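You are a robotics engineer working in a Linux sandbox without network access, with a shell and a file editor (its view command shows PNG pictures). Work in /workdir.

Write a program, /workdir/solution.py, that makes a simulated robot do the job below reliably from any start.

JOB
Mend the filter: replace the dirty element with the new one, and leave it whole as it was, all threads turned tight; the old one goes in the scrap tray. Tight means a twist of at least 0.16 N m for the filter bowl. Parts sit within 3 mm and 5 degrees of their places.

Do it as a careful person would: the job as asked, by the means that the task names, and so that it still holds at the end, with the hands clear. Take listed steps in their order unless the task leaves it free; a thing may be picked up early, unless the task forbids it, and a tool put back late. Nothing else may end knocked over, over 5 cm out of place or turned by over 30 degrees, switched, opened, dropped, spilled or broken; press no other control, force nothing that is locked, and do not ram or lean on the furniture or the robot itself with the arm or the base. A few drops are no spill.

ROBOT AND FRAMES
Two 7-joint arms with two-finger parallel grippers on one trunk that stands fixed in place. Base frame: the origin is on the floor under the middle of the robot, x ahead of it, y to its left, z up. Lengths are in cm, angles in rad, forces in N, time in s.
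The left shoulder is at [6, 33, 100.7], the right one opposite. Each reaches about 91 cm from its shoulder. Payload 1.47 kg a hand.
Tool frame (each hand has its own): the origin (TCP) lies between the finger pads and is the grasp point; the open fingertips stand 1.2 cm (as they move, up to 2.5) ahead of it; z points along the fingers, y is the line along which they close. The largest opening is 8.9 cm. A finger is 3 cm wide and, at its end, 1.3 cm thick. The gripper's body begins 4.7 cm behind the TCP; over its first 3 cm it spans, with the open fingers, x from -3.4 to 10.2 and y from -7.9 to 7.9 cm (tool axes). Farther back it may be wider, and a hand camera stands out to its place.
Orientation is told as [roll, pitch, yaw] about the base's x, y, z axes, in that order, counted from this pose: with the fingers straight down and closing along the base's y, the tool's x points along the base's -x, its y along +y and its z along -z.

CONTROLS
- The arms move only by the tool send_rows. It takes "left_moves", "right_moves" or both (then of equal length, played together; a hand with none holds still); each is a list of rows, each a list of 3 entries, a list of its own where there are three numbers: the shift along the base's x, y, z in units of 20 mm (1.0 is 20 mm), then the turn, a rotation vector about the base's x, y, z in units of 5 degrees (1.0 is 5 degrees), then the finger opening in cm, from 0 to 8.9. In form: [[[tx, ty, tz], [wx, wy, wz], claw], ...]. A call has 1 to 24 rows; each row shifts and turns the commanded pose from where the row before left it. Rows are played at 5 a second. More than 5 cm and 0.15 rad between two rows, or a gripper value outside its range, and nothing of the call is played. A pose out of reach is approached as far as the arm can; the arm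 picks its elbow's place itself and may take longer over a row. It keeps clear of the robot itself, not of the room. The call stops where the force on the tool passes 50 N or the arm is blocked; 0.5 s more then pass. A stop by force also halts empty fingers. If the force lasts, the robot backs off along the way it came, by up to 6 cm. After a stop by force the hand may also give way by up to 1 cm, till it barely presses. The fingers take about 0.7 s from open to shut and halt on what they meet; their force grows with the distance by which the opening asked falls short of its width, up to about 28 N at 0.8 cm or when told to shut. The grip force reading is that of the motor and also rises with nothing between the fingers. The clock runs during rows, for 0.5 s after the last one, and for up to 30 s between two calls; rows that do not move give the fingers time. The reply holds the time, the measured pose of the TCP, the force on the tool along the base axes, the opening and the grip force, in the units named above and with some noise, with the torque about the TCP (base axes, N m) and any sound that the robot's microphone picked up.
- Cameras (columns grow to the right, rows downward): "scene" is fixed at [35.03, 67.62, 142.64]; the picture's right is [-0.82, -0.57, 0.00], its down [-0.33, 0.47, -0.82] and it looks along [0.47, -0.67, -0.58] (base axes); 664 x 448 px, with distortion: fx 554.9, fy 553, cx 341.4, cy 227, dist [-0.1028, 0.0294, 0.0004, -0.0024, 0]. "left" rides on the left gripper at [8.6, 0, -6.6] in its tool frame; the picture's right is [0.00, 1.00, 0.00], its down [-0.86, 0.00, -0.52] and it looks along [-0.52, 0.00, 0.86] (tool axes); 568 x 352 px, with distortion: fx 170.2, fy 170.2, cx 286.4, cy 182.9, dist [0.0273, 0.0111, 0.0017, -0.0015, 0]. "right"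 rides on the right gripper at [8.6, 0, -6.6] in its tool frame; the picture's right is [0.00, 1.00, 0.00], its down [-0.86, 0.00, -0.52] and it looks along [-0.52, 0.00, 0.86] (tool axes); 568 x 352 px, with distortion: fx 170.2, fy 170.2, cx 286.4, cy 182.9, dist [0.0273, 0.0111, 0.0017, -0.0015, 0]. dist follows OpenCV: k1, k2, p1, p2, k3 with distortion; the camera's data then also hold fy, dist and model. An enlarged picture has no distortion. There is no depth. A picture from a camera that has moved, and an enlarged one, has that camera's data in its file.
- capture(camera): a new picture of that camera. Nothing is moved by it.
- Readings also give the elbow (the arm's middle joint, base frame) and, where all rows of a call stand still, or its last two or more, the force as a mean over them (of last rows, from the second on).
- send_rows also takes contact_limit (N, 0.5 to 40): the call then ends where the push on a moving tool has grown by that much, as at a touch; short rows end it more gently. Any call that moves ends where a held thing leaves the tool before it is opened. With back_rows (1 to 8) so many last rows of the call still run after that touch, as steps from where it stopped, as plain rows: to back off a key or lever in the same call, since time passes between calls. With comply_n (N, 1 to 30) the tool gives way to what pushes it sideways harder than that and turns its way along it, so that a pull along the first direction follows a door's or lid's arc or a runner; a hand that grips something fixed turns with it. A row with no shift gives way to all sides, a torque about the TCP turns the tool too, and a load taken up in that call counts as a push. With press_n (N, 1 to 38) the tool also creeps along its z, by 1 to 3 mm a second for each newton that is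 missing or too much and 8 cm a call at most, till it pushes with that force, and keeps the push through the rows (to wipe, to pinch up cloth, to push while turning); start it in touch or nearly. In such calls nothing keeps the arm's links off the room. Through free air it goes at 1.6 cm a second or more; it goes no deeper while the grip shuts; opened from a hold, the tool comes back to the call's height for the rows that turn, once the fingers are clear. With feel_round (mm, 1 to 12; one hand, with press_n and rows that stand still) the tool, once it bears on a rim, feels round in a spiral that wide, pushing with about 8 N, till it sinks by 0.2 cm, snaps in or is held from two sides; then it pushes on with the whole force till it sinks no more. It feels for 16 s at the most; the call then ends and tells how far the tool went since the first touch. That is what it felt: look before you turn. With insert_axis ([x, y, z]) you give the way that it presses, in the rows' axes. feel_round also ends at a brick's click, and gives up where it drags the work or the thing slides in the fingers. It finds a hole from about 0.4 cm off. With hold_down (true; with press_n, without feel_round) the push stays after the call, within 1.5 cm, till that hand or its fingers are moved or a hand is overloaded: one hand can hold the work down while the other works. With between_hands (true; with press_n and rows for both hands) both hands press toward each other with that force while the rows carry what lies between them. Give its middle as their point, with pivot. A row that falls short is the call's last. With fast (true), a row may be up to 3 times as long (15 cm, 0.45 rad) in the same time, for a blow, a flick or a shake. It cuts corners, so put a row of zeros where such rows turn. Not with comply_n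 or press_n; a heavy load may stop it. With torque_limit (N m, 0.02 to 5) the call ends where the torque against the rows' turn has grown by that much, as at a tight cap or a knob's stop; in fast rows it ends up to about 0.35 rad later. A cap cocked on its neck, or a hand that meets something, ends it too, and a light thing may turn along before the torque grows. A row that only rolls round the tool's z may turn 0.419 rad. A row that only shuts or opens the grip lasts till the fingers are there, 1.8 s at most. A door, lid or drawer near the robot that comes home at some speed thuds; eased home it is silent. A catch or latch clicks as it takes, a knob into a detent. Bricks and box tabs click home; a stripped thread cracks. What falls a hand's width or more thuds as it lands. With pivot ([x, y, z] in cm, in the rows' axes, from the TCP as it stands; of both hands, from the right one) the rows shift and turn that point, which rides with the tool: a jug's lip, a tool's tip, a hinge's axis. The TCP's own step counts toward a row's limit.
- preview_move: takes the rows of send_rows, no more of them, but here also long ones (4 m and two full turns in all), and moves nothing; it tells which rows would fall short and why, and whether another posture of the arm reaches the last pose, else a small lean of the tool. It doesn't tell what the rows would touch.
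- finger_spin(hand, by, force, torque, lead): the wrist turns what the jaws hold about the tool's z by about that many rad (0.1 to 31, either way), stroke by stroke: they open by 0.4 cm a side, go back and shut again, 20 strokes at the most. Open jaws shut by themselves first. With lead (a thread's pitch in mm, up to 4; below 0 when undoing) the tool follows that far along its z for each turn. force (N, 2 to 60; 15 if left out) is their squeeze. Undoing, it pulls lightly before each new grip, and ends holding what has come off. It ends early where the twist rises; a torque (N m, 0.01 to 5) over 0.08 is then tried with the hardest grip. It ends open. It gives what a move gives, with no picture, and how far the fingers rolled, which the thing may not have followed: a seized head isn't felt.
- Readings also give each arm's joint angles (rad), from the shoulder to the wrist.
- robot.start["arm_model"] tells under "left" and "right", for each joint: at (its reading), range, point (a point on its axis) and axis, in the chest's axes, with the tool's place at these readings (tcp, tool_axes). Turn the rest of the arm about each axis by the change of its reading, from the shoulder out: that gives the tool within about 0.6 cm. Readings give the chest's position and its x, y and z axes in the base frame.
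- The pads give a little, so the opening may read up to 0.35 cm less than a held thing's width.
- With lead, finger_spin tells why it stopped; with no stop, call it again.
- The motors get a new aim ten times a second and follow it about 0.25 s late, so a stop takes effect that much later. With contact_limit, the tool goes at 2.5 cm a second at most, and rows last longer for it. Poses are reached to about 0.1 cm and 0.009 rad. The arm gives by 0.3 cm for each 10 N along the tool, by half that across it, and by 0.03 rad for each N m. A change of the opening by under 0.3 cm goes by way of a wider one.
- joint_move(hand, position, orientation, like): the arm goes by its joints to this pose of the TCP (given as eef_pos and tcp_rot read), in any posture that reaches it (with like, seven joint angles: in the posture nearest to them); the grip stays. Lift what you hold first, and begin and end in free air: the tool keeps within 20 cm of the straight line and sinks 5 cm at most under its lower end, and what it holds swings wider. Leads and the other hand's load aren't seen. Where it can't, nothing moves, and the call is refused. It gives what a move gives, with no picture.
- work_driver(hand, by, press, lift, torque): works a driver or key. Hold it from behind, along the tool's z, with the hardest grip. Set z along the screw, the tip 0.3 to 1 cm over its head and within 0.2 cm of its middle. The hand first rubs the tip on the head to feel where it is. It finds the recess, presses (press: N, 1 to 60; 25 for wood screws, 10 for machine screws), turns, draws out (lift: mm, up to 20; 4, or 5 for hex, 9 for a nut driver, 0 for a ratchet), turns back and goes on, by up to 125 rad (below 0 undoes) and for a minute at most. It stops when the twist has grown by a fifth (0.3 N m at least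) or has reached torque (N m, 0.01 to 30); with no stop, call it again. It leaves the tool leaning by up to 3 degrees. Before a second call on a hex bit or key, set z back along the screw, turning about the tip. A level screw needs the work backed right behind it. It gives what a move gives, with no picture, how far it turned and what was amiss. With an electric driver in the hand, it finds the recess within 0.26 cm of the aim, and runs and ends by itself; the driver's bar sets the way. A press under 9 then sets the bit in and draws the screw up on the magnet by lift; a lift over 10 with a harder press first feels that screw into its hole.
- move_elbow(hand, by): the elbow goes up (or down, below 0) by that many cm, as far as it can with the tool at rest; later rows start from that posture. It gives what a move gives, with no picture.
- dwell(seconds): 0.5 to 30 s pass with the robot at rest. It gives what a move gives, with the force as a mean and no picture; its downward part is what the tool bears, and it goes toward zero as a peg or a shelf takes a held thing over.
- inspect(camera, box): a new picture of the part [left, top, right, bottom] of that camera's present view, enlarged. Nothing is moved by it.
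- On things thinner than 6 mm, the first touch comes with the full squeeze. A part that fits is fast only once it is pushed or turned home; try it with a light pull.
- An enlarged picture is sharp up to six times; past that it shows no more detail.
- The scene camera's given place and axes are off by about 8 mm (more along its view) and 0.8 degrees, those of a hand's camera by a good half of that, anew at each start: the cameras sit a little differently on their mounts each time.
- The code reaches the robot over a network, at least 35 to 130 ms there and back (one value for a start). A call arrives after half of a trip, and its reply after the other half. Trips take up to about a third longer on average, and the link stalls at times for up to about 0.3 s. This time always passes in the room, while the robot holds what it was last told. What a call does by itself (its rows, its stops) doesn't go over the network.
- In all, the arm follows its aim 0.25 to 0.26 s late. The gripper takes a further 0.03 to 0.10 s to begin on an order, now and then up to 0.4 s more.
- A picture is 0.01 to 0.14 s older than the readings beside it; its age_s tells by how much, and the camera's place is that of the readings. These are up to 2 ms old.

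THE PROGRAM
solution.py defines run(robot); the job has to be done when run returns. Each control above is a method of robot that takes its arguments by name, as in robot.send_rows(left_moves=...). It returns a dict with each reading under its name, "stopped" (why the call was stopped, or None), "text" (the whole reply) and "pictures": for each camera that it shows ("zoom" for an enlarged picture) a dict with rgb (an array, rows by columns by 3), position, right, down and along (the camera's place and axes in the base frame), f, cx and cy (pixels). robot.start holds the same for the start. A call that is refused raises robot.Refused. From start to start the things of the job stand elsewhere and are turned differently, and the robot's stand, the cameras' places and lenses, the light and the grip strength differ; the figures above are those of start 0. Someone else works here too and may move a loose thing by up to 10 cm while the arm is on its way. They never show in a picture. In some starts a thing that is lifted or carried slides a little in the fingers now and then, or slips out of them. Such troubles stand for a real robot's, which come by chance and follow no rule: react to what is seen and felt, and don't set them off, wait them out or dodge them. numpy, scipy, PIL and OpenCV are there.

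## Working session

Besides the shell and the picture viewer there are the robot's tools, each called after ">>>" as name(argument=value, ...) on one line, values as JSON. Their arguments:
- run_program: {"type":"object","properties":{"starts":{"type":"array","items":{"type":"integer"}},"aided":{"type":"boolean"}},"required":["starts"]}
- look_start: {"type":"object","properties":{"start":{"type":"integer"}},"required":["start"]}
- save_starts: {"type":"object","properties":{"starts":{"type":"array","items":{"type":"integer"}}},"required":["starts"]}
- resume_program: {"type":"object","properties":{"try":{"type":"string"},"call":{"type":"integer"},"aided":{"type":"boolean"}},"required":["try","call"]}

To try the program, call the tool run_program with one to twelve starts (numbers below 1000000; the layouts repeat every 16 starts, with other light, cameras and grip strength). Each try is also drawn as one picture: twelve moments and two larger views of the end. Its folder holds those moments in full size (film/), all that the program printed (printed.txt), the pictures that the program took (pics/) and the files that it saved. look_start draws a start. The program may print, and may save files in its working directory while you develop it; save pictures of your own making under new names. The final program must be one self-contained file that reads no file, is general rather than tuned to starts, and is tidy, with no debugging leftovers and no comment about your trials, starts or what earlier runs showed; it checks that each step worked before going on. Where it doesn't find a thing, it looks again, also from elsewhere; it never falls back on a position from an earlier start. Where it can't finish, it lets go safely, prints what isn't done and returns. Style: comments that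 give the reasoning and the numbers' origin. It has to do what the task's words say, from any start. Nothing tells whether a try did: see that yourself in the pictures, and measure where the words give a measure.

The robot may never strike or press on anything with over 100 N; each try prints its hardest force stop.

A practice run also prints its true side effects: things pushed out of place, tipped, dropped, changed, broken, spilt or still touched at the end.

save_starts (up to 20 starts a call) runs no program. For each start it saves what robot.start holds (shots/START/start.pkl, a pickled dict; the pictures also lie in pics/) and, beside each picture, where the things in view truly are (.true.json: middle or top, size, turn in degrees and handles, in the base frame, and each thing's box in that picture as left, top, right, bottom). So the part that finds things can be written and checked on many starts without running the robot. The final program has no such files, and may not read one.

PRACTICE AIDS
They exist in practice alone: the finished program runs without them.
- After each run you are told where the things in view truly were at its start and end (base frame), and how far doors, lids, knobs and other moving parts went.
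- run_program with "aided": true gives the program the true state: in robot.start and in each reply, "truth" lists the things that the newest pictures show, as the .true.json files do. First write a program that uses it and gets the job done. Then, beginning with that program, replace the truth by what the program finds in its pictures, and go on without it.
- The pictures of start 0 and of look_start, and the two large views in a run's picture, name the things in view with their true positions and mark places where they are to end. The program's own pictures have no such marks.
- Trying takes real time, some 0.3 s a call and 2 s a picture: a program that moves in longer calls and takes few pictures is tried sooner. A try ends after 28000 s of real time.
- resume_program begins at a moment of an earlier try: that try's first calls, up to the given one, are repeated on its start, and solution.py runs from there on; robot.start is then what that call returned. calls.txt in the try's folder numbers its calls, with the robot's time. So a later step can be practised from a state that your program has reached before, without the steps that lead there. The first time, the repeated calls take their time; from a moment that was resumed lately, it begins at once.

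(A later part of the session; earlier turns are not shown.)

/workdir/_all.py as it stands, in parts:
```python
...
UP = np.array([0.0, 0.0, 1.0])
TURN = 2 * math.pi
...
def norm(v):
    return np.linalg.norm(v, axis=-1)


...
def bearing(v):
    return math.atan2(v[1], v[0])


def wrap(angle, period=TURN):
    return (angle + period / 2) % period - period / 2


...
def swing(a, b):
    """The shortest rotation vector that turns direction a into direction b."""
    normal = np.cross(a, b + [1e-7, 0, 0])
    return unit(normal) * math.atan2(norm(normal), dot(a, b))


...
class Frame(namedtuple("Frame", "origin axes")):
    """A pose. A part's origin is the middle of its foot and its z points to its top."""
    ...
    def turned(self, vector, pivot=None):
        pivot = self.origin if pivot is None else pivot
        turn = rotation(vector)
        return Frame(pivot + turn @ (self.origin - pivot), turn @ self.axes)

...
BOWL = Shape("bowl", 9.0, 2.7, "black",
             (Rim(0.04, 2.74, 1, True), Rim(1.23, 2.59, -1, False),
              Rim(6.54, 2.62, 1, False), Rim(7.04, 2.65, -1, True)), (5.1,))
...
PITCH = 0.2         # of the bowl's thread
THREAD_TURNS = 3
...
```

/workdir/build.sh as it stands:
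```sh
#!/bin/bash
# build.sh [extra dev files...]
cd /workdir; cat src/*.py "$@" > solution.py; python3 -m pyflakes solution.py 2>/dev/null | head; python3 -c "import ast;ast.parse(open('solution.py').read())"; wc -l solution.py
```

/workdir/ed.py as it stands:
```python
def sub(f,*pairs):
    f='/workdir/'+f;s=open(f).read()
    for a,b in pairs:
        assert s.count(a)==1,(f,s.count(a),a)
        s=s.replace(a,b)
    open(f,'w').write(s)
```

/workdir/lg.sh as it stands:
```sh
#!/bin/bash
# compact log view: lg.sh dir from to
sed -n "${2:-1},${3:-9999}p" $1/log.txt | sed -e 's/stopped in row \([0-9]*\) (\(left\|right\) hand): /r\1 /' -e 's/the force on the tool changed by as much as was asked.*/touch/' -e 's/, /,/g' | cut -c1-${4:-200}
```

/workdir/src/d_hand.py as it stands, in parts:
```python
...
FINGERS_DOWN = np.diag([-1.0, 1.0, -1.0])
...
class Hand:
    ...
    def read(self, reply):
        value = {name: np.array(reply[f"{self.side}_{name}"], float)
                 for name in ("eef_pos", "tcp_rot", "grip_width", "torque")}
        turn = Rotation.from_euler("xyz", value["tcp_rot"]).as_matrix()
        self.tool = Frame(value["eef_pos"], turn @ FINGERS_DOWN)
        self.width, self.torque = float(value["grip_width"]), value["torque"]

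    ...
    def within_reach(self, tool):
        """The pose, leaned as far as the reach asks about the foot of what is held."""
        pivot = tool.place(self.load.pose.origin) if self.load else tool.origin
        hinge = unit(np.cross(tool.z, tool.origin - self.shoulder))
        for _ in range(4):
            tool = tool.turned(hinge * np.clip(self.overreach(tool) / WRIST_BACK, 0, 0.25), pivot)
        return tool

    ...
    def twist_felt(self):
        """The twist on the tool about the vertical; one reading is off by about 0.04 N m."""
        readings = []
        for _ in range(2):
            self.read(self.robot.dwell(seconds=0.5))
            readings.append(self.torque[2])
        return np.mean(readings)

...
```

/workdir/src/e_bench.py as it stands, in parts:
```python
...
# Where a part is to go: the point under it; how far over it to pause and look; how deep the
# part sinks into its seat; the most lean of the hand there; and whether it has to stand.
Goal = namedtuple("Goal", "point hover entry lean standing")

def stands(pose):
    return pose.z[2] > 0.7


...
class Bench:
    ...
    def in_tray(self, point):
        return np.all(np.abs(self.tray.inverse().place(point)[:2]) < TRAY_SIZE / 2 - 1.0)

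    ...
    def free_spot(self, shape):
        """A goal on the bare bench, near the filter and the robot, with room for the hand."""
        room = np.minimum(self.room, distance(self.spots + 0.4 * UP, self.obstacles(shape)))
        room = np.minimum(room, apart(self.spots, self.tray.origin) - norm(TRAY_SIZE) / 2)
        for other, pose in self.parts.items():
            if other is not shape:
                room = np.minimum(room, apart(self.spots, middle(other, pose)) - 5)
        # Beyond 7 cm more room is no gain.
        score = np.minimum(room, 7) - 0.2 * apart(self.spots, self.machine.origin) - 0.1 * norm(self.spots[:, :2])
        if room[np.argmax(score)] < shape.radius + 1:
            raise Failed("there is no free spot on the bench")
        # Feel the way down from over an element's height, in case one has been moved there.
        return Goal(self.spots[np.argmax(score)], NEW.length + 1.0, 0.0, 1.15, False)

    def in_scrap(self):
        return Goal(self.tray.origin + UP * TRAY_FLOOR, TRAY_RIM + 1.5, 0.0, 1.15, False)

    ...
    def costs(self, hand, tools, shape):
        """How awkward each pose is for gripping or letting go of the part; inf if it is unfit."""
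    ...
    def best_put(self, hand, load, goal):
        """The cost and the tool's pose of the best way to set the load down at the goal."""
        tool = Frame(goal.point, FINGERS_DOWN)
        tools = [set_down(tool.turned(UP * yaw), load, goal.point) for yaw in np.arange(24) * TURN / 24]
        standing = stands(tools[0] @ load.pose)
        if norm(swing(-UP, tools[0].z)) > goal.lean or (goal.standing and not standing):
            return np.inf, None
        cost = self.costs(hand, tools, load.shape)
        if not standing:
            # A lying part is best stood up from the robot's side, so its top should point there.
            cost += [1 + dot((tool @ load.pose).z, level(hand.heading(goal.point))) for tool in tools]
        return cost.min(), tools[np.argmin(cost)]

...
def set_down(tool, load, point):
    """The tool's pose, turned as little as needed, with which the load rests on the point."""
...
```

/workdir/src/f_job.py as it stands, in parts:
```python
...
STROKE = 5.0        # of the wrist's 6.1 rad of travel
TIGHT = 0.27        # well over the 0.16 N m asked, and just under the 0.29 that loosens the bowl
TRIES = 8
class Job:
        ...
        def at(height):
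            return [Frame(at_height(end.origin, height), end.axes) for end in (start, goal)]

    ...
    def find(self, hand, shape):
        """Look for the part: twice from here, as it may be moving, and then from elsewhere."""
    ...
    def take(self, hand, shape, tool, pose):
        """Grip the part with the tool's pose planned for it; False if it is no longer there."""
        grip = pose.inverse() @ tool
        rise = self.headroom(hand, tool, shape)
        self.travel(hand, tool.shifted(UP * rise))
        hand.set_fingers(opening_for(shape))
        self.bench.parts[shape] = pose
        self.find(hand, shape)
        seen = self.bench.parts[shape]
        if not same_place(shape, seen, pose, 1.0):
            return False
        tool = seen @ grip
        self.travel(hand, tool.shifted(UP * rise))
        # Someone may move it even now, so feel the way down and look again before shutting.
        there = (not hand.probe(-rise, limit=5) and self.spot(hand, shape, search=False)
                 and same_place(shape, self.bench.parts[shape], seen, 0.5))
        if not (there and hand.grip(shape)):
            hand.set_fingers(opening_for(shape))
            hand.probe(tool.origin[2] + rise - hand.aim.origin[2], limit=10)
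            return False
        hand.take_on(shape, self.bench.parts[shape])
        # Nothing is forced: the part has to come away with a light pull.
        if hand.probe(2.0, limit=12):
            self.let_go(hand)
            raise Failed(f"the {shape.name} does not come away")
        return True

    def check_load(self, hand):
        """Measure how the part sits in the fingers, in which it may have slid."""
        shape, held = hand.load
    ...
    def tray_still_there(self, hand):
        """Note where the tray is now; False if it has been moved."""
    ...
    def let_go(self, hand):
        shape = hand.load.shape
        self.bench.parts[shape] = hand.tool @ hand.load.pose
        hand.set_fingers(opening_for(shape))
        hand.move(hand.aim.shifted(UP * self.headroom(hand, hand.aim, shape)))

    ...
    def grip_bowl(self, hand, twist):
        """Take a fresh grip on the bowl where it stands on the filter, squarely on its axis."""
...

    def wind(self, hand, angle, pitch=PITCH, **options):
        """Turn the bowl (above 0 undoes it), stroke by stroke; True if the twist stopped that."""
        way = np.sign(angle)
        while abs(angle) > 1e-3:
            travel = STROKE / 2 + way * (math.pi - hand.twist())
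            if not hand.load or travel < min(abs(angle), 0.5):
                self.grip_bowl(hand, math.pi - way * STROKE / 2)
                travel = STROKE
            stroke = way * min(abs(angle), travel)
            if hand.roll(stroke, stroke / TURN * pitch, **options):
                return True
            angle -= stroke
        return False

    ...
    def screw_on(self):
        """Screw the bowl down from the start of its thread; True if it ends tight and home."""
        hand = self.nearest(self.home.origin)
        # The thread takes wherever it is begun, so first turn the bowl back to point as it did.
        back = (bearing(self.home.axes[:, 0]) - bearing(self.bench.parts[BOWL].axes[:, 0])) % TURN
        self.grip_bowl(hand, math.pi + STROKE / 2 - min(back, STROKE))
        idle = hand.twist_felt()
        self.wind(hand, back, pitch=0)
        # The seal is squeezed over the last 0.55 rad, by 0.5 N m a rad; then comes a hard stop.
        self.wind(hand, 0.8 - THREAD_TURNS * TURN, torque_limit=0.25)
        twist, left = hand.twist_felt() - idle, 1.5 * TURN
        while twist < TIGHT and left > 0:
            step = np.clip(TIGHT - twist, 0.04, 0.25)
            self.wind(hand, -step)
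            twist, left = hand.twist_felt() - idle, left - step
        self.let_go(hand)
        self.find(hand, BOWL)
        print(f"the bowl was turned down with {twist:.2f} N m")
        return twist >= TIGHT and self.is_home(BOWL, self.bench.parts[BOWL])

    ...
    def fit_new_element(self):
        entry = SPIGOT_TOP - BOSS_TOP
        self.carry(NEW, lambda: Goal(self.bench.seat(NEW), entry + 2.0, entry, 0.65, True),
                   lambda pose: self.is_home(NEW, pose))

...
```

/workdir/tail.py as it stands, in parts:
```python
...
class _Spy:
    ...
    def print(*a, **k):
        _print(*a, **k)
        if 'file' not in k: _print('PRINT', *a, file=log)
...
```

View /workdir/runs/017_start16/film.png

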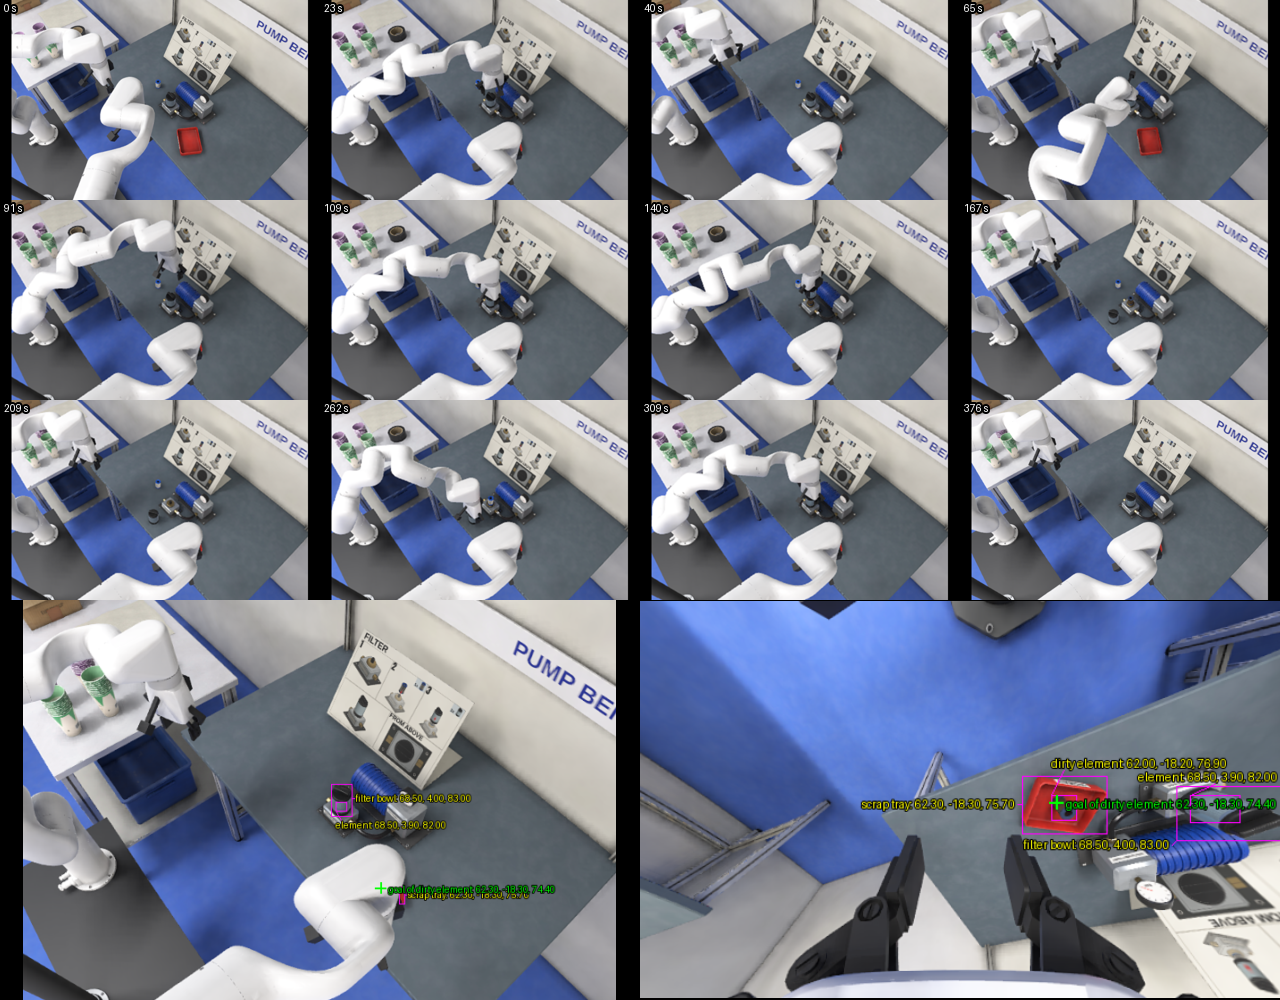

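```bash
cd /workdir && python3 - <<'E'
from ed import sub
sub('src/e_bench.py',
('''        tool = Frame(goal.point, FINGERS_DOWN)
        tools = [set_down(tool.turned(UP * yaw), load, goal.point) for yaw in np.arange(24) * TURN / 24]
        standing = stands(tools[0] @ load.pose)
        if norm(swing(-UP, tools[0].z)) > goal.lean or (goal.standing and not standing):
            return np.inf, None
        cost = self.costs(hand, tools, load.shape)
        if not standing:
''','''        tool = set_down(Frame(goal.point, FINGERS_DOWN), load, goal.point)
        pose = tool @ load.pose
        if norm(swing(-UP, tool.z)) > goal.lean or (goal.entry and not stands(pose)):
            return np.inf, None
        yaws = wrap(np.arange(24) * TURN / 24)
        tools = [tool.turned(UP * (yaw - bearing(pose.axes[:, 0])), goal.point) for yaw in yaws]
        cost = self.costs(hand, tools, load.shape)
        if load.shape is BOWL and goal.entry:
            # Its thread has whole turns, so the bowl ends pointing as it is put on; it began at 0.
            cost += np.abs(yaws)
        if not stands(pose):
'''),
('''# part sinks into its seat; the most lean of the hand there; and whether it has to stand.
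Goal = namedtuple("Goal", "point hover entry lean standing")''','''# part sinks into its seat, if that is one; and the most lean of the hand there.
Goal = namedtuple("Goal", "point hover entry lean")'''),
('NEW.length + 1.0, 0.0, 1.15, False)','NEW.length + 1.0, 0.0, 1.15)'),
('TRAY_RIM + 1.5, 0.0, 1.15, False)','TRAY_RIM + 1.5, 0.0, 1.15)'))
sub('src/f_job.py',
('entry, 0.65, True),','entry, 0.65),'),('entry, 0.65, True)\n','entry, 0.65)\n'),
('TIGHT = 0.27        # well over the 0.16 N m asked, and just under the 0.29 that loosens the bowl','TIGHT = 0.25        # well over the 0.16 N m asked, and just under the 0.3 of the fully squeezed seal'),
('''        # The thread takes wherever it is begun, so first turn the bowl back to point as it did.
        back = (bearing(self.home.axes[:, 0]) - bearing(self.bench.parts[BOWL].axes[:, 0])) % TURN
        self.grip_bowl(hand, math.pi + STROKE / 2 - min(back, STROKE))
        idle = hand.twist_felt()
        self.wind(hand, back, pitch=0)
        # The seal is squeezed over the last 0.55 rad, by 0.5 N m a rad; then comes a hard stop.
        self.wind(hand, 0.8 - THREAD_TURNS * TURN, torque_limit=0.25)
        twist, left = hand.twist_felt() - idle, 1.5 * TURN
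        while twist < TIGHT and left > 0:
            step = np.clip(TIGHT - twist, 0.04, 0.25)
            self.wind(hand, -step)
            twist, left = hand.twist_felt() - idle, left - step
''','''        # The seal is squeezed over the last 0.55 rad, by 0.5 N m a rad; then comes a hard stop.
        # So wind briskly only till short of that, and go on in ever smaller steps.
        self.wind(hand, 0.7 - THREAD_TURNS * TURN, torque_limit=0.25)
        twist, left = hand.twist_felt(), 1.5 * TURN
        while twist < TIGHT and left > 0:
            step = np.clip(1.3 * (TIGHT - twist) + 0.015, 0, 0.25)
            self.wind(hand, -step)
            twist, left = hand.twist_felt(), left - step
'''),
('angle, pitch=PITCH, **options','angle, **options'),('stroke / TURN * pitch,','stroke / TURN * PITCH,'),
('''            self.let_go(hand)
            self.find(hand, shape)
            return True
''','''            self.let_go(hand)
            self.find(hand, shape)
            if self.bench.in_tray(goal.point):
                self.tray_still_there(self.active)
            return True
'''))
sub('src/d_hand.py',('for _ in range(2):\n            self.read(self.robot.dwell','for _ in range(4):\n            self.read(self.robot.dwell'),('off by about 0.04 N m','off by about 0.03 N m'))
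E
./build.sh tail.py
cat > sumr.py <<'E'
import sys,re,glob,numpy as np
# one line per run: what the log says
for f in sorted(sum([glob.glob(a) for a in sys.argv[1:]],[]),key=lambda f:(f[:8],int(f.split('start')[-1]))):
    L=open(f+'/log.txt').read().split('\n')
    sh={};err=[];sl=[];odd=[];q0=0;q6=0;F=0;Tz=0
    for l in L:
        m=re.match(r'\s+FIT \d+ (\w+) (bowl|new element|dirty element) (\w+) share ([\d.]+) .* err (\[.*?\]|None)',l)
        if m:
            sh.setdefault(m[1][:3],[]).append(float(m[4]))
        m=re.match(r'\s+INHAND true (\[.*?\]) was (\[.*?\])',l)
        if m:
            d=np.subtract(eval(m[1]),eval(m[2]))
            if np.linalg.norm(d)>.3: sl.append(d.round(1).tolist())
        m=re.match(r'(\d+) [\d.]+ \w (\S+) .* F (\[.*?\]) Tz (\S+) .* q (\[.*?\])(.*)',l)
        if m:
            q=eval(m[5]);q0=max(q0,abs(q[0]));q6=max(q6,abs(q[3]));F=max(F,np.linalg.norm(eval(m[3])));Tz=max(Tz,abs(float(m[4])))
            if '>>' in m[6] and 'STOP' not in m[6]: odd.append(m[1]+':'+m[6].strip()[:50])
            if 'STOP' in m[6] and not m[2].endswith('put/probe'): odd.append(m[1]+':'+m[2].split('/',1)[-1]+' '+m[6].split('): ')[-1][:30])
        if l.startswith('PRINT') and 'done:' not in l[:12] and 'turned down' not in l: odd.append(l[6:90])
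    s=np.array(sh.get('spo',[0]))
    print(f[5:],'spots',len(s),'miss',(s<=.5).sum(),'lowest hit %.2f'%s[s>.5].min(initial=9),'top miss %.2f'%s[s<=.5].max(initial=0),'load',sh.get('che'),'slid',sl,'q0 %.1f q6 %.2f F %.0f Tz %.2f'%(q0,q6,F,Tz),odd)
E
python3 sumr.py 'runs/017*'
```

```text
1384 solution.py
017_start16 spots 23 miss 1 lowest hit 0.65 top miss 0.00 load [0.83, 1.0, 0.83, 0.79, 0.78, 0.69] slid [[-0.2, -0.2, 0.3], [-0.1, -0.0, 0.4], [-0.1, 0.0, 0.4]] q0 1.2 q6 2.82 F 7 Tz 0.98 ['198:carry/put it sank and bears again, or is']
017_start21 spots 33 miss 11 lowest hit 0.62 top miss 0.25 load [0.76, 0.91, 0.99, 0.56, 0.7] slid [[-0.2, 0.0, 0.4]] q0 1.2 q6 2.80 F 5 Tz 0.83 []
017_start22 spots 23 miss 1 lowest hit 0.62 top miss 0.07 load [0.74, 0.95, 0.92, 0.94, 0.54] slid [[-0.3, 0.0, 0.2]] q0 1.2 q6 2.75 F 9 Tz 0.98 ['160:carry/put it sank and bears again, or is']
017_start23 spots 21 miss 0 lowest hit 0.62 top miss 0.00 load [0.81, 0.89, 0.88, 0.58, 0.73] slid [[-0.1, 0.0, 0.5], [-0.3, -0.0, 0.5]] q0 1.2 q6 2.75 F 8 Tz 0.87 []
017_start26 spots 24 miss 0 lowest hit 0.65 top miss 0.00 load [0.74, 0.62, 0.77, 0.96, 0.94, 0.95, 0.67] slid [[-0.2, -0.1, 0.4], [0.3, 0.0, -0.4]] q0 1.2 q6 2.75 F 5 Tz 0.99 []
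017_start27 spots 21 miss 0 lowest hit 0.68 top miss 0.00 load [0.76, 0.92, 0.93, 0.55] slid [] q0 0.9 q6 2.75 F 10 Tz 0.84 []
```

>>> run_program(starts=[32,33,34,35,36,37,38,39,40,41,42,43], aided=true)

```text
start 32: the program ran to its end; ended at 360 s after 246 calls; force stops 0; side effects: none; picture: runs/018_start32/film.png
truly, at the start (base frame, cm): element middle [72.9, 20.5, 76.5], turned 51.0 degrees; filter bowl middle [68.5, 4.0, 83.0], turned -90.0 degrees; dirty element middle [68.5, 4.0, 82.0], turned -90.0 degrees; filter scrap top [62.3, -18.3, 74.4], turned -122.0 degrees; scrap tray middle [62.3, -18.3, 75.7], turned -122.0 degrees
truly, at the end (base frame, cm): element middle [68.5, 4.0, 82.0], turned 36.0 degrees; filter bowl middle [68.5, 4.0, 83.0], turned -86.0 degrees; dirty element middle [62.1, -18.3, 76.9], turned -120.0 degrees; filter scrap top [62.3, -18.3, 74.4], turned -122.0 degrees; scrap tray middle [62.3, -18.3, 75.7], turned -122.0 degrees
done: find the parts
done: take the bowl off
done: put the dirty element in the scrap tray
done: fit the new element
the bowl was turned down with 0.26 N m
done: screw the bowl on tight

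start 33: the program ran to its end; ended at 396 s after 247 calls; force stops 0; side effects: none; picture: runs/018_start33/film.png
truly, at the start (base frame, cm): element middle [69.8, 25.3, 76.5], turned -150.0 degrees; filter bowl middle [68.5, 14.0, 83.0], turned -90.0 degrees; dirty element middle [68.5, 14.0, 82.0], turned -90.0 degrees; filter scrap top [61.0, -12.1, 74.4], turned -73.0 degrees; scrap tray middle [61.0, -12.1, 75.7], turned -73.0 degrees
truly, at the end (base frame, cm): element middle [68.5, 13.9, 82.0], turned 167.0 degrees; filter bowl middle [68.5, 14.0, 83.0], turned -96.0 degrees; dirty element middle [60.9, -11.9, 76.9], turned -165.0 degrees; filter scrap top [61.0, -12.1, 74.4], turned -73.0 degrees; scrap tray middle [61.0, -12.1, 75.7], turned -73.0 degrees
done: find the parts
done: take the bowl off
done: put the dirty element in the scrap tray
the left hand did not get where it was sent
done: fit the new element
the bowl was turned down with 0.25 N m
done: screw the bowl on tight

start 34: the program ran to its end; ended at 393 s after 255 calls; force stops 0; side effects: none; picture: runs/018_start34/film.png
truly, at the start (base frame, cm): element middle [55.7, 18.1, 76.5], turned 82.0 degrees; filter bowl middle [68.5, 4.0, 83.0], turned -90.0 degrees; dirty element middle [68.5, 4.0, 82.0], turned -90.0 degrees; filter scrap top [60.8, -19.1, 74.4], turned -61.0 degrees; scrap tray middle [60.8, -19.1, 75.7], turned -61.0 degrees
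truly, at the end (base frame, cm): element middle [68.5, 4.0, 82.0], turned 72.0 degrees; filter bowl middle [68.5, 4.0, 83.0], turned -84.0 degrees; dirty element middle [60.8, -19.2, 76.9], turned 120.0 degrees; filter scrap top [60.8, -19.1, 74.4], turned -61.0 degrees; scrap tray middle [60.8, -19.1, 75.7], turned -61.0 degrees
done: find the parts
done: take the bowl off
done: put the dirty element in the scrap tray
done: fit the new element
the bowl was turned down with 0.26 N m
done: screw the bowl on tight

start 35: the program ran to its end; ended at 368 s after 244 calls; force stops 0; side effects: none; picture: runs/018_start35/film.png
truly, at the start (base frame, cm): element middle [74.7, 17.4, 76.5], turned -155.0 degrees; filter bowl middle [68.5, 9.0, 83.0], turned -90.0 degrees; dirty element middle [68.5, 9.0, 82.0], turned -90.0 degrees; filter scrap top [67.0, -20.7, 74.4], turned -95.0 degrees; scrap tray middle [67.0, -20.7, 75.7], turned -95.0 degrees
truly, at the end (base frame, cm): element middle [68.4, 9.0, 82.0], turned -124.0 degrees; filter bowl middle [68.5, 9.0, 83.0], turned -89.0 degrees; dirty element middle [67.0, -20.3, 76.9], turned -135.0 degrees; filter scrap top [67.0, -20.7, 74.4], turned -95.0 degrees; scrap tray middle [67.0, -20.7, 75.7], turned -95.0 degrees
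done: find the parts
the bowl has left the fingers
done: take the bowl off
done: put the dirty element in the scrap tray
done: fit the new element
the bowl was turned down with 0.26 N m
done: screw the bowl on tight

start 36: the program ran to its end; ended at 365 s after 240 calls; force stops 0; side effects: none; picture: runs/018_start36/film.png
truly, at the start (base frame, cm): element middle [70.4, 29.2, 76.5], turned -156.0 degrees; filter bowl middle [68.5, 14.0, 83.0], turned -90.0 degrees; dirty element middle [68.5, 14.0, 82.0], turned -90.0 degrees; filter scrap top [63.1, -8.5, 74.4], turned -81.0 degrees; plastic cup middle [35.0, 88.0, 90.8], turned -81.0 degrees; plastic cup middle [22.0, 88.0, 90.8], turned -90.0 degrees; cup stack middle [35.0, 88.0, 87.7], turned -81.0 degrees; cup stack middle [22.0, 88.0, 87.7], turned -90.0 degrees; scrap tray middle [63.1, -8.5, 75.7], turned -81.0 degrees; plastic cup middle [35.0, 101.0, 90.8], turned -63.0 degrees; cup stack middle [35.0, 101.0, 87.7], turned -63.0 degrees
truly, at the end (base frame, cm): element middle [68.5, 13.9, 82.0], turned 163.0 degrees; filter bowl middle [68.5, 14.0, 83.0], turned -49.0 degrees; dirty element middle [63.2, -8.5, 76.9], turned -165.0 degrees; filter scrap top [63.1, -8.5, 74.4], turned -81.0 degrees; scrap tray middle [63.1, -8.5, 75.7], turned -81.0 degrees
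done: find the parts
done: take the bowl off
done: put the dirty element in the scrap tray
done: fit the new element
the bowl was turned down with 0.26 N m
done: screw the bowl on tight

start 37: the program ran to its end; ended at 669 s after 476 calls; force stops 0; side effects: none; picture: runs/018_start37/film.png
truly, at the start (base frame, cm): element middle [73.5, 13.4, 76.5], turned -32.0 degrees; filter bowl middle [68.5, 4.0, 83.0], turned -90.0 degrees; dirty element middle [68.5, 4.0, 82.0], turned -90.0 degrees; filter scrap top [61.1, -13.6, 74.4], turned -110.0 degrees; scrap tray middle [61.1, -13.6, 75.7], turned -110.0 degrees
truly, at the end (base frame, cm): element middle [68.5, 4.1, 82.0], turned -77.0 degrees; filter bowl middle [68.5, 4.0, 83.0], turned -58.0 degrees; dirty element middle [60.9, -13.5, 76.9], turned 179.0 degrees; filter scrap top [61.1, -13.6, 74.4], turned -110.0 degrees; scrap tray middle [61.1, -13.6, 75.7], turned -110.0 degrees
done: find the parts
done: take the bowl off
done: put the dirty element in the scrap tray
done: fit the new element
the left hand did not get where it was sent
the bowl was turned down with 0.38 N m
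done: screw the bowl on tight

start 38: the program ran to its end; ended at 353 s after 250 calls; force stops 0; side effects: none; picture: runs/018_start38/film.png
truly, at the start (base frame, cm): element middle [70.6, 14.0, 76.5], turned 18.0 degrees; filter bowl middle [68.5, 4.0, 83.0], turned -90.0 degrees; dirty element middle [68.5, 4.0, 82.0], turned -90.0 degrees; filter scrap top [61.9, -14.6, 74.4], turned -113.0 degrees; scrap tray middle [61.9, -14.6, 75.7], turned -113.0 degrees
truly, at the end (base frame, cm): element middle [68.5, 3.9, 82.0], turned 3.0 degrees; filter bowl middle [68.5, 4.0, 83.0], turned -55.0 degrees; dirty element middle [61.8, -14.6, 76.9], turned -165.0 degrees; filter scrap top [61.9, -14.6, 74.4], turned -113.0 degrees; scrap tray middle [61.9, -14.6, 75.7], turned -113.0 degrees
done: find the parts
done: take the bowl off
done: put the dirty element in the scrap tray
done: fit the new element
the bowl was turned down with 0.28 N m
done: screw the bowl on tight

start 39: the program ran to its end; ended at 398 s after 267 calls; force stops 0; side effects: none; picture: runs/018_start39/film.png
truly, at the start (base frame, cm): element middle [65.1, 32.1, 76.5], turned 103.0 degrees; filter bowl middle [68.5, 4.0, 83.0], turned -90.0 degrees; dirty element middle [68.5, 4.0, 82.0], turned -90.0 degrees; filter scrap top [72.0, -24.4, 74.4], turned -64.0 degrees; scrap tray middle [72.0, -24.4, 75.7], turned -64.0 degrees
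truly, at the end (base frame, cm): element middle [68.5, 4.0, 82.0], turned 44.0 degrees; filter bowl middle [68.5, 4.0, 83.0], turned -86.0 degrees; dirty element middle [71.9, -24.1, 76.9], turned -105.0 degrees; filter scrap top [72.0, -24.4, 74.4], turned -64.0 degrees; scrap tray middle [72.0, -24.4, 75.7], turned -64.0 degrees
done: find the parts
done: take the bowl off
done: put the dirty element in the scrap tray
the new element has left the fingers
done: fit the new element
the bowl was turned down with 0.27 N m
done: screw the bowl on tight

start 40: the program ran to its end; ended at 492 s after 339 calls; force stops 0; side effects: none; picture: runs/018_start40/film.png
truly, at the start (base frame, cm): element middle [59.4, 19.7, 76.5], turned -43.0 degrees; filter bowl middle [68.5, 9.0, 83.0], turned -90.0 degrees; dirty element middle [68.5, 9.0, 82.0], turned -90.0 degrees; filter scrap top [67.2, -14.3, 74.4], turned -60.0 degrees; scrap tray middle [67.2, -14.3, 75.7], turned -60.0 degrees
truly, at the end (base frame, cm): element middle [68.5, 8.9, 82.0], turned -56.0 degrees; filter bowl middle [68.5, 9.0, 83.0], turned -39.0 degrees; dirty element middle [67.2, -14.3, 76.9], turned 135.0 degrees; filter scrap top [67.2, -14.3, 74.4], turned -60.0 degrees; scrap tray middle [67.2, -14.3, 75.7], turned -60.0 degrees
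done: find the parts
done: take the bowl off
done: put the dirty element in the scrap tray
the new element has left the fingers
done: fit the new element
the bowl was turned down with 0.27 N m
done: screw the bowl on tight

start 41: the program ran to its end; ended at 367 s after 239 calls; force stops 0; side effects: none; picture: runs/018_start41/film.png
truly, at the start (base frame, cm): element middle [77.0, 27.3, 76.5], turned -43.0 degrees; filter bowl middle [68.5, 4.0, 83.0], turned -90.0 degrees; dirty element middle [68.5, 4.0, 82.0], turned -90.0 degrees; filter scrap top [61.8, -16.1, 74.4], turned -93.0 degrees; plastic cup middle [35.0, 78.0, 90.8], turned -81.0 degrees; plastic cup middle [22.0, 78.0, 90.8], turned -90.0 degrees; cup stack middle [35.0, 78.0, 87.7], turned -81.0 degrees; cup stack middle [22.0, 78.0, 87.7], turned -90.0 degrees; plastic cup middle [35.0, 91.0, 90.8], turned -63.0 degrees; plastic cup middle [22.0, 91.0, 90.8], turned -72.0 degrees; cup stack middle [35.0, 91.0, 87.7], turned -63.0 degrees; cup stack middle [22.0, 91.0, 87.7], turned -72.0 degrees; duct tape middle [55.0, 85.0, 82.4], turned 0.0 degrees
truly, at the end (base frame, cm): element middle [68.5, 4.0, 82.0], turned -103.0 degrees; filter bowl middle [68.5, 4.0, 83.0], turned -85.0 degrees; dirty element middle [61.7, -16.1, 76.9], turned -135.0 degrees; filter scrap top [61.8, -16.1, 74.4], turned -93.0 degrees; scrap tray middle [61.8, -16.1, 75.7], turned -93.0 degrees
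done: find the parts
done: take the bowl off
done: put the dirty element in the scrap tray
done: fit the new element
the bowl was turned down with 0.25 N m
done: screw the bowl on tight

start 42: the program ran to its end; ended at 362 s after 247 calls; force stops 0; side effects: none; picture: runs/018_start42/film.png
truly, at the start (base frame, cm): element middle [76.3, 25.6, 76.5], turned 71.0 degrees; filter bowl middle [68.5, 14.0, 83.0], turned -90.0 degrees; dirty element middle [68.5, 14.0, 82.0], turned -90.0 degrees; filter scrap top [67.9, -13.8, 74.4], turned -107.0 degrees; scrap tray middle [67.9, -13.8, 75.7], turned -107.0 degrees
truly, at the end (base frame, cm): element middle [68.5, 13.9, 82.0], turned 73.0 degrees; filter bowl middle [68.5, 14.0, 83.0], turned -58.0 degrees; dirty element middle [67.7, -13.8, 76.9], turned -150.0 degrees; filter scrap top [67.9, -13.8, 74.4], turned -107.0 degrees; scrap tray middle [67.9, -13.8, 75.7], turned -107.0 degrees
done: find the parts
done: take the bowl off
done: put the dirty element in the scrap tray
done: fit the new element
the bowl was turned down with 0.27 N m
done: screw the bowl on tight

start 43: the program ran to its end; ended at 385 s after 255 calls; force stops 0; side effects: none; picture: runs/018_start43/film.png
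truly, at the start (base frame, cm): element middle [62.3, 10.6, 76.5], turned -168.0 degrees; filter bowl middle [68.5, -1.0, 83.0], turned -90.0 degrees; dirty element middle [68.5, -1.0, 82.0], turned -90.0 degrees; filter scrap top [70.3, -23.0, 74.4], turned -79.0 degrees
truly, at the end (base frame, cm): element middle [68.5, -0.9, 82.0], turned 162.0 degrees; filter bowl middle [68.5, -1.0, 83.0], turned -70.0 degrees; dirty element middle [70.1, -23.2, 76.9], turned -59.0 degrees; filter scrap top [70.3, -23.0, 74.4], turned -79.0 degrees; scrap tray middle [70.3, -23.0, 75.7], turned -79.0 degrees
done: find the parts
done: take the bowl off
done: put the dirty element in the scrap tray
done: fit the new element
the bowl was turned down with 0.27 N m
done: screw the bowl on tight
```

```bash
cd /workdir && python3 sumr.py 'runs/018*'; cat > at.sh <<'E'
#!/bin/bash
# at.sh dir pattern before after : log lines round the first match
n=$(grep -n -- "$2" $1/log.txt | head -1 | cut -d: -f1); ./lg.sh $1 $((n-$3>0?n-$3:1)) $((n+$4)) ${5:-330} | sed -e "s/'name.*'centre'//" -e "s/'size[^]]*\]//" -e 's/the commanded pose is now the measured one//' -e 's/approached as far as the arm can//'
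E
chmod +x at.sh; ./at.sh runs/018_start33 "did not get" 8 4; echo; ./at.sh runs/018_start37 "did not get" 12 12
```

```text
018_start32 spots 21 miss 0 lowest hit 0.65 top miss 0.00 load [0.42, 0.96, 0.86, 0.57] slid [] q0 1.2 q6 2.75 F 5 Tz 0.29 []
018_start33 spots 20 miss 0 lowest hit 0.62 top miss 0.00 load [0.72, 0.91, 0.91, 0.94, 0.67] slid [[0.0, -0.0, 1.8], [-0.2, -0.0, 0.3]] q0 1.3 q6 2.76 F 8 Tz 0.27 ['159:>> the left tool went since the first touch: [0.14', 'the left hand did not get where it was sent']
018_start34 spots 21 miss 0 lowest hit 0.62 top miss 0.00 load [0.67, 0.77, 0.87, 0.71, 0.67] slid [] q0 1.2 q6 2.75 F 7 Tz 0.26 ['167:carry/put it sank and bears again, or is']
018_start35 spots 21 miss 0 lowest hit 0.62 top miss 0.00 load [0.86, 0.9, 0.86, 0.55] slid [[0.0, -0.0, 1.3]] q0 1.2 q6 2.75 F 7 Tz 0.29 ['the bowl has left the fingers']
018_start36 spots 21 miss 0 lowest hit 0.65 top miss 0.00 load [0.81, 0.92, 0.96, 0.77] slid [[-0.0, 0.0, 0.8]] q0 1.2 q6 2.76 F 7 Tz 0.24 []
018_start37 spots 21 miss 0 lowest hit 0.60 top miss 0.00 load [0.59, 0.52, 0.91, 0.92, 0.66, 0.73] slid [[-0.2, 0.1, 0.4], [0.1, -0.0, 1.2], [-0.1, 0.0, 0.6]] q0 1.3 q6 2.75 F 16 Tz 0.38 ['190:>> the left tool went since the first touch: [0.01', 'the left hand did not get where it was sent', '459:wind/roll the torque grew by the amount ']
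018_start38 spots 21 miss 0 lowest hit 0.62 top miss 0.00 load [0.82, 0.91, 0.98, 0.54, 0.73] slid [[-0.1, -0.1, 0.3], [-0.2, -0.0, 0.4]] q0 1.2 q6 2.75 F 7 Tz 0.33 []
018_start39 spots 25 miss 1 lowest hit 0.68 top miss 0.06 load [0.75, 0.82, 0.83, 0.51] slid [[-0.1, 0.1, -0.3]] q0 1.2 q6 2.76 F 4 Tz 0.27 ['153:travel/move the held thing left the tool; ', 'the new element has left the fingers']
018_start40 spots 34 miss 4 lowest hit 0.65 top miss 0.14 load [0.77, 0.79, 0.83, 0.77, 1.0, 0.96, 0.46] slid [[0.3, -0.0, -0.6], [-0.2, -0.1, 0.4]] q0 1.2 q6 2.75 F 5 Tz 0.30 ['195:travel/move the held thing left the tool; ', 'the new element has left the fingers']
018_start41 spots 21 miss 0 lowest hit 0.68 top miss 0.00 load [0.65, 0.77, 0.97, 0.71] slid [] q0 1.2 q6 2.75 F 4 Tz 0.29 []
018_start42 spots 21 miss 0 lowest hit 0.65 top miss 0.00 load [0.75, 0.95, 0.95, 0.66] slid [] q0 1.3 q6 2.74 F 4 Tz 0.30 []
018_start43 spots 21 miss 0 lowest hit 0.65 top miss 0.00 load [0.68, 0.67, 0.98, 0.52] slid [] q0 0.9 q6 2.75 F 8 Tz 0.28 []
153 228.3 l carry/put/creep_to 3 [68.24,14.0,87.55] [0.0,0.0,3.137] F [-0.2,0.3,0.3] Tz 0.0 w 3.01 q [0.63,0.379,1.187,0.094]  
154 229.5 l carry/put/creep_to 3 [68.38,13.91,87.56] [0.0,0.0,3.137] F [0.1,-0.4,-0.4] Tz -0.03 w 3.01 q [0.627,0.379,1.19,0.096]  
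155 232.4 l carry/put/probe 16 [68.47,13.95,85.23] [-0.002,0.004,3.136] F [2.8,0.7,-0.4] Tz -0.02 w 3.01 q [0.625,0.386,1.134,0.091] STOP r11 touch
   FIT 45 check_load new element left share 0.94 [68.4,13.99,82.59] tilt 0.5 err [-0.0,-0.01,0.19] (1,166.0) 
      INHAND true [-0.08,-0.05,2.83] was [0.08,-0.02,2.53] tool tilt 0.4
159 251.2 l fit_new_element/carry/put 4 [68.62,13.94,84.82] [0.003,-0.028,-3.129] F [-0.4,4.0,7.4] Tz -0.01 w 3.01 q [0.583,0.372,1.18,0.119]  >> the left tool went since the first touch: [0.14,-0.01,-0.01]
160 253.1 l put/let_go/set_fingers 3 [68.61,13.95,84.83] [0.002,-0.026,-3.13] F [-0.5,-0.9,0.2] Tz 0.0 w 5.32 q [0.583,0.37,1.178,0.119]  
161 254.6 l put/let_go/move 1 [68.46,13.46,87.66] [0.007,-0.033,-3.13] F [-0.2,-0.1,-0.2] Tz 0.01 w 5.32 q [0.578,0.358,1.25,0.136]  
PRINT the left hand did not get where it was sent
162 256.8 l persist/recover/set_fingers 3 [68.45,13.44,87.77] [0.007,-0.033,-3.13] F [0.2,-0.3,-0.3] Tz 0.0 w 6.33 q [0.578,0.356,1.253,0.136]  
163 260.6 l persist/recover/probe 8 [68.4,13.5,95.76] [0.007,-0.035,-3.129] F [0.0,0.6,0.8] Tz 0.04 w 6.33 q [0.539,0.326,1.456,0.169]  
164 262.6 l park/travel/move 3 [68.68,13.45,105.58] [0.023,0.012,-3.131] F [0.4,0.2,-0.8] Tz 0.03 w 6.33 q [0.417,0.333,1.759,0.225]  
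165 265.9 l park/travel/move 9 [41.87,32.78,105.57] [0.003,-0.002,-2.836] F [-0.4,-0.3,0.1] Tz 0.0 w 6.33 q [0.663,-0.234,1.398,0.539]  

407 554.9 l screw_on/wind/roll 1 [68.36,3.97,83.21] [-0.007,0.004,-3.065] F [-2.3,5.9,7.7] Tz 0.02 w 5.02 q [0.59,0.236,1.187,0.412]  
   TWIST 0.040 {: [68.5,4.0,83.4],,'yaw': -130.0,'tilt': 0,'foot_top_z': [78.9,87.9]}
412 560.1 l screw_on/wind/roll 1 [68.36,4.01,83.21] [-0.007,0.003,2.969] F [-7.6,8.4,10.9] Tz 0.03 w 5.02 q [0.565,0.194,1.18,0.178]  
   TWIST 0.035 {: [68.5,4.0,83.4],,'yaw': -145.0,'tilt': 0,'foot_top_z': [78.9,87.9]}
417 565.3 l screw_on/wind/roll 1 [68.37,4.05,83.21] [-0.009,0.004,2.721] F [-2.8,8.7,5.3] Tz 0.07 w 5.02 q [0.541,0.154,1.173,-0.051]  
   TWIST 0.030 {: [68.5,4.0,83.4],,'yaw': -159.0,'tilt': 0,'foot_top_z': [78.9,87.9]}
422 570.5 l screw_on/wind/roll 1 [68.4,4.07,83.2] [-0.01,0.0,2.47] F [-3.3,10.0,8.5] Tz 0.04 w 4.98 q [0.517,0.112,1.169,-0.283]  
   TWIST 0.042 {: [68.5,4.0,83.4],,'yaw': -174.0,'tilt': 0,'foot_top_z': [78.8,87.9]}
427 575.8 l screw_on/wind/roll 1 [68.41,4.05,83.19] [-0.012,-0.004,2.216] F [-1.9,10.4,6.8] Tz 0.05 w 4.98 q [0.489,0.068,1.168,-0.518]  
   TWIST -0.013 {: [68.5,4.0,83.3],,'yaw': 172.0,'tilt': 0,'foot_top_z': [78.8,87.9]}
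432 582.2 l screw_on/let_go/set_fingers 3 [68.42,4.06,83.2] [-0.007,-0.003,2.218] F [0.1,0.1,0.5] Tz -0.01 w 7.59 q [0.487,0.07,1.171,-0.518]  
433 583.2 l screw_on/let_go/move 2 [68.11,3.66,89.63] [-0.007,-0.001,2.208] F [0.3,0.2,-0.6] Tz -0.01 w 7.59 q [0.487,0.059,1.319,-0.515]  
PRINT the left hand did not get where it was sent
434 584.6 l persist/recover/set_fingers 3 [68.17,3.66,89.71] [-0.008,-0.001,2.208] F [0.1,-0.2,-0.1] Tz -0.01 w 8.59 q [0.487,0.059,1.323,-0.515]  
435 588.5 l persist/recover/probe 8 [68.18,3.69,97.53] [-0.007,0.007,2.208] F [-0.3,0.1,0.2] Tz -0.03 w 8.59 q [0.466,0.058,1.588,-0.51]  
436 590.5 l park/travel/move 3 [68.14,3.59,105.6] [-0.072,0.117,2.204] F [0.4,-0.5,0.2] Tz -0.03 w 8.59 q [0.471,0.049,1.557,-0.506]  
437 593.9 l park/travel/move 10 [42.2,32.75,105.87] [0.002,-0.002,2.648] F [0.1,-0.9,0.4] Tz 0.03 w 8.59 q [0.309,-0.098,1.379,-0.393]  
438 598.1 l recover/park/unfold 0 [42.0,33.03,105.69] [-0.002,0.0,0.402] F [0.4,-0.2,0.0] Tz -0.02 w 8.59 q [0.175,-0.056,1.368,-2.686]  
439 603.6 l grip_bowl/travel/move 24 [58.8,14.71,105.68] [-0.004,-0.003,-2.904] F [-0.2,0.2,-0.6] Tz -0.01 w 8.59 q [0.243,-0.033,1.442,0.593]  
440 607.0 l grip_bowl/travel/move 14 [68.64,4.01,105.73] [0.084,-0.111,-1.082] F [-0.2,-0.2,0.6] Tz 0.0 w 8.59 q [0.473,0.093,1.581,2.471]  
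441 608.6 l grip_bowl/travel/move 4 [68.58,4.29,90.71] [-0.002,0.0,-1.077] F [-1.1,0.9,-1.1] Tz -0.02 w 8.59 q [0.487,0.098,1.367,2.456]  
442 610.0 l wind/grip_bowl/set_fingers 3 [68.6,4.28,90.7] [-0.002,0.0,-1.077] F [0.2,0.7,-0.8] Tz -0.01 w 7.62 q [0.487,0.098,1.367,2.456]  
443 613.4 l wind/grip_bowl/probe 14 [68.62,4.09,83.47] [-0.002,0.0,-1.077] F [-0.8,-1.1,0.6] Tz 0.01 w 7.62 q [0.497,0.106,1.192,2.45]  
444 614.7 l wind/grip_bowl/creep_to 3 [68.48,3.97,83.52] [-0.002,0.0,-1.077] F [-0.2,0.0,0.2] Tz -0.02 w 7.62 q [0.501,0.106,1.189,2.452]  
445 616.3 l grip_bowl/grip/set_fingers 3 [68.5,3.98,83.53] [0.0,0.0,-1.077] F [0.0,0.1,0.5] Tz -0.03 w 5.13 q [0.501,0.106,1.187,2.452]  
```

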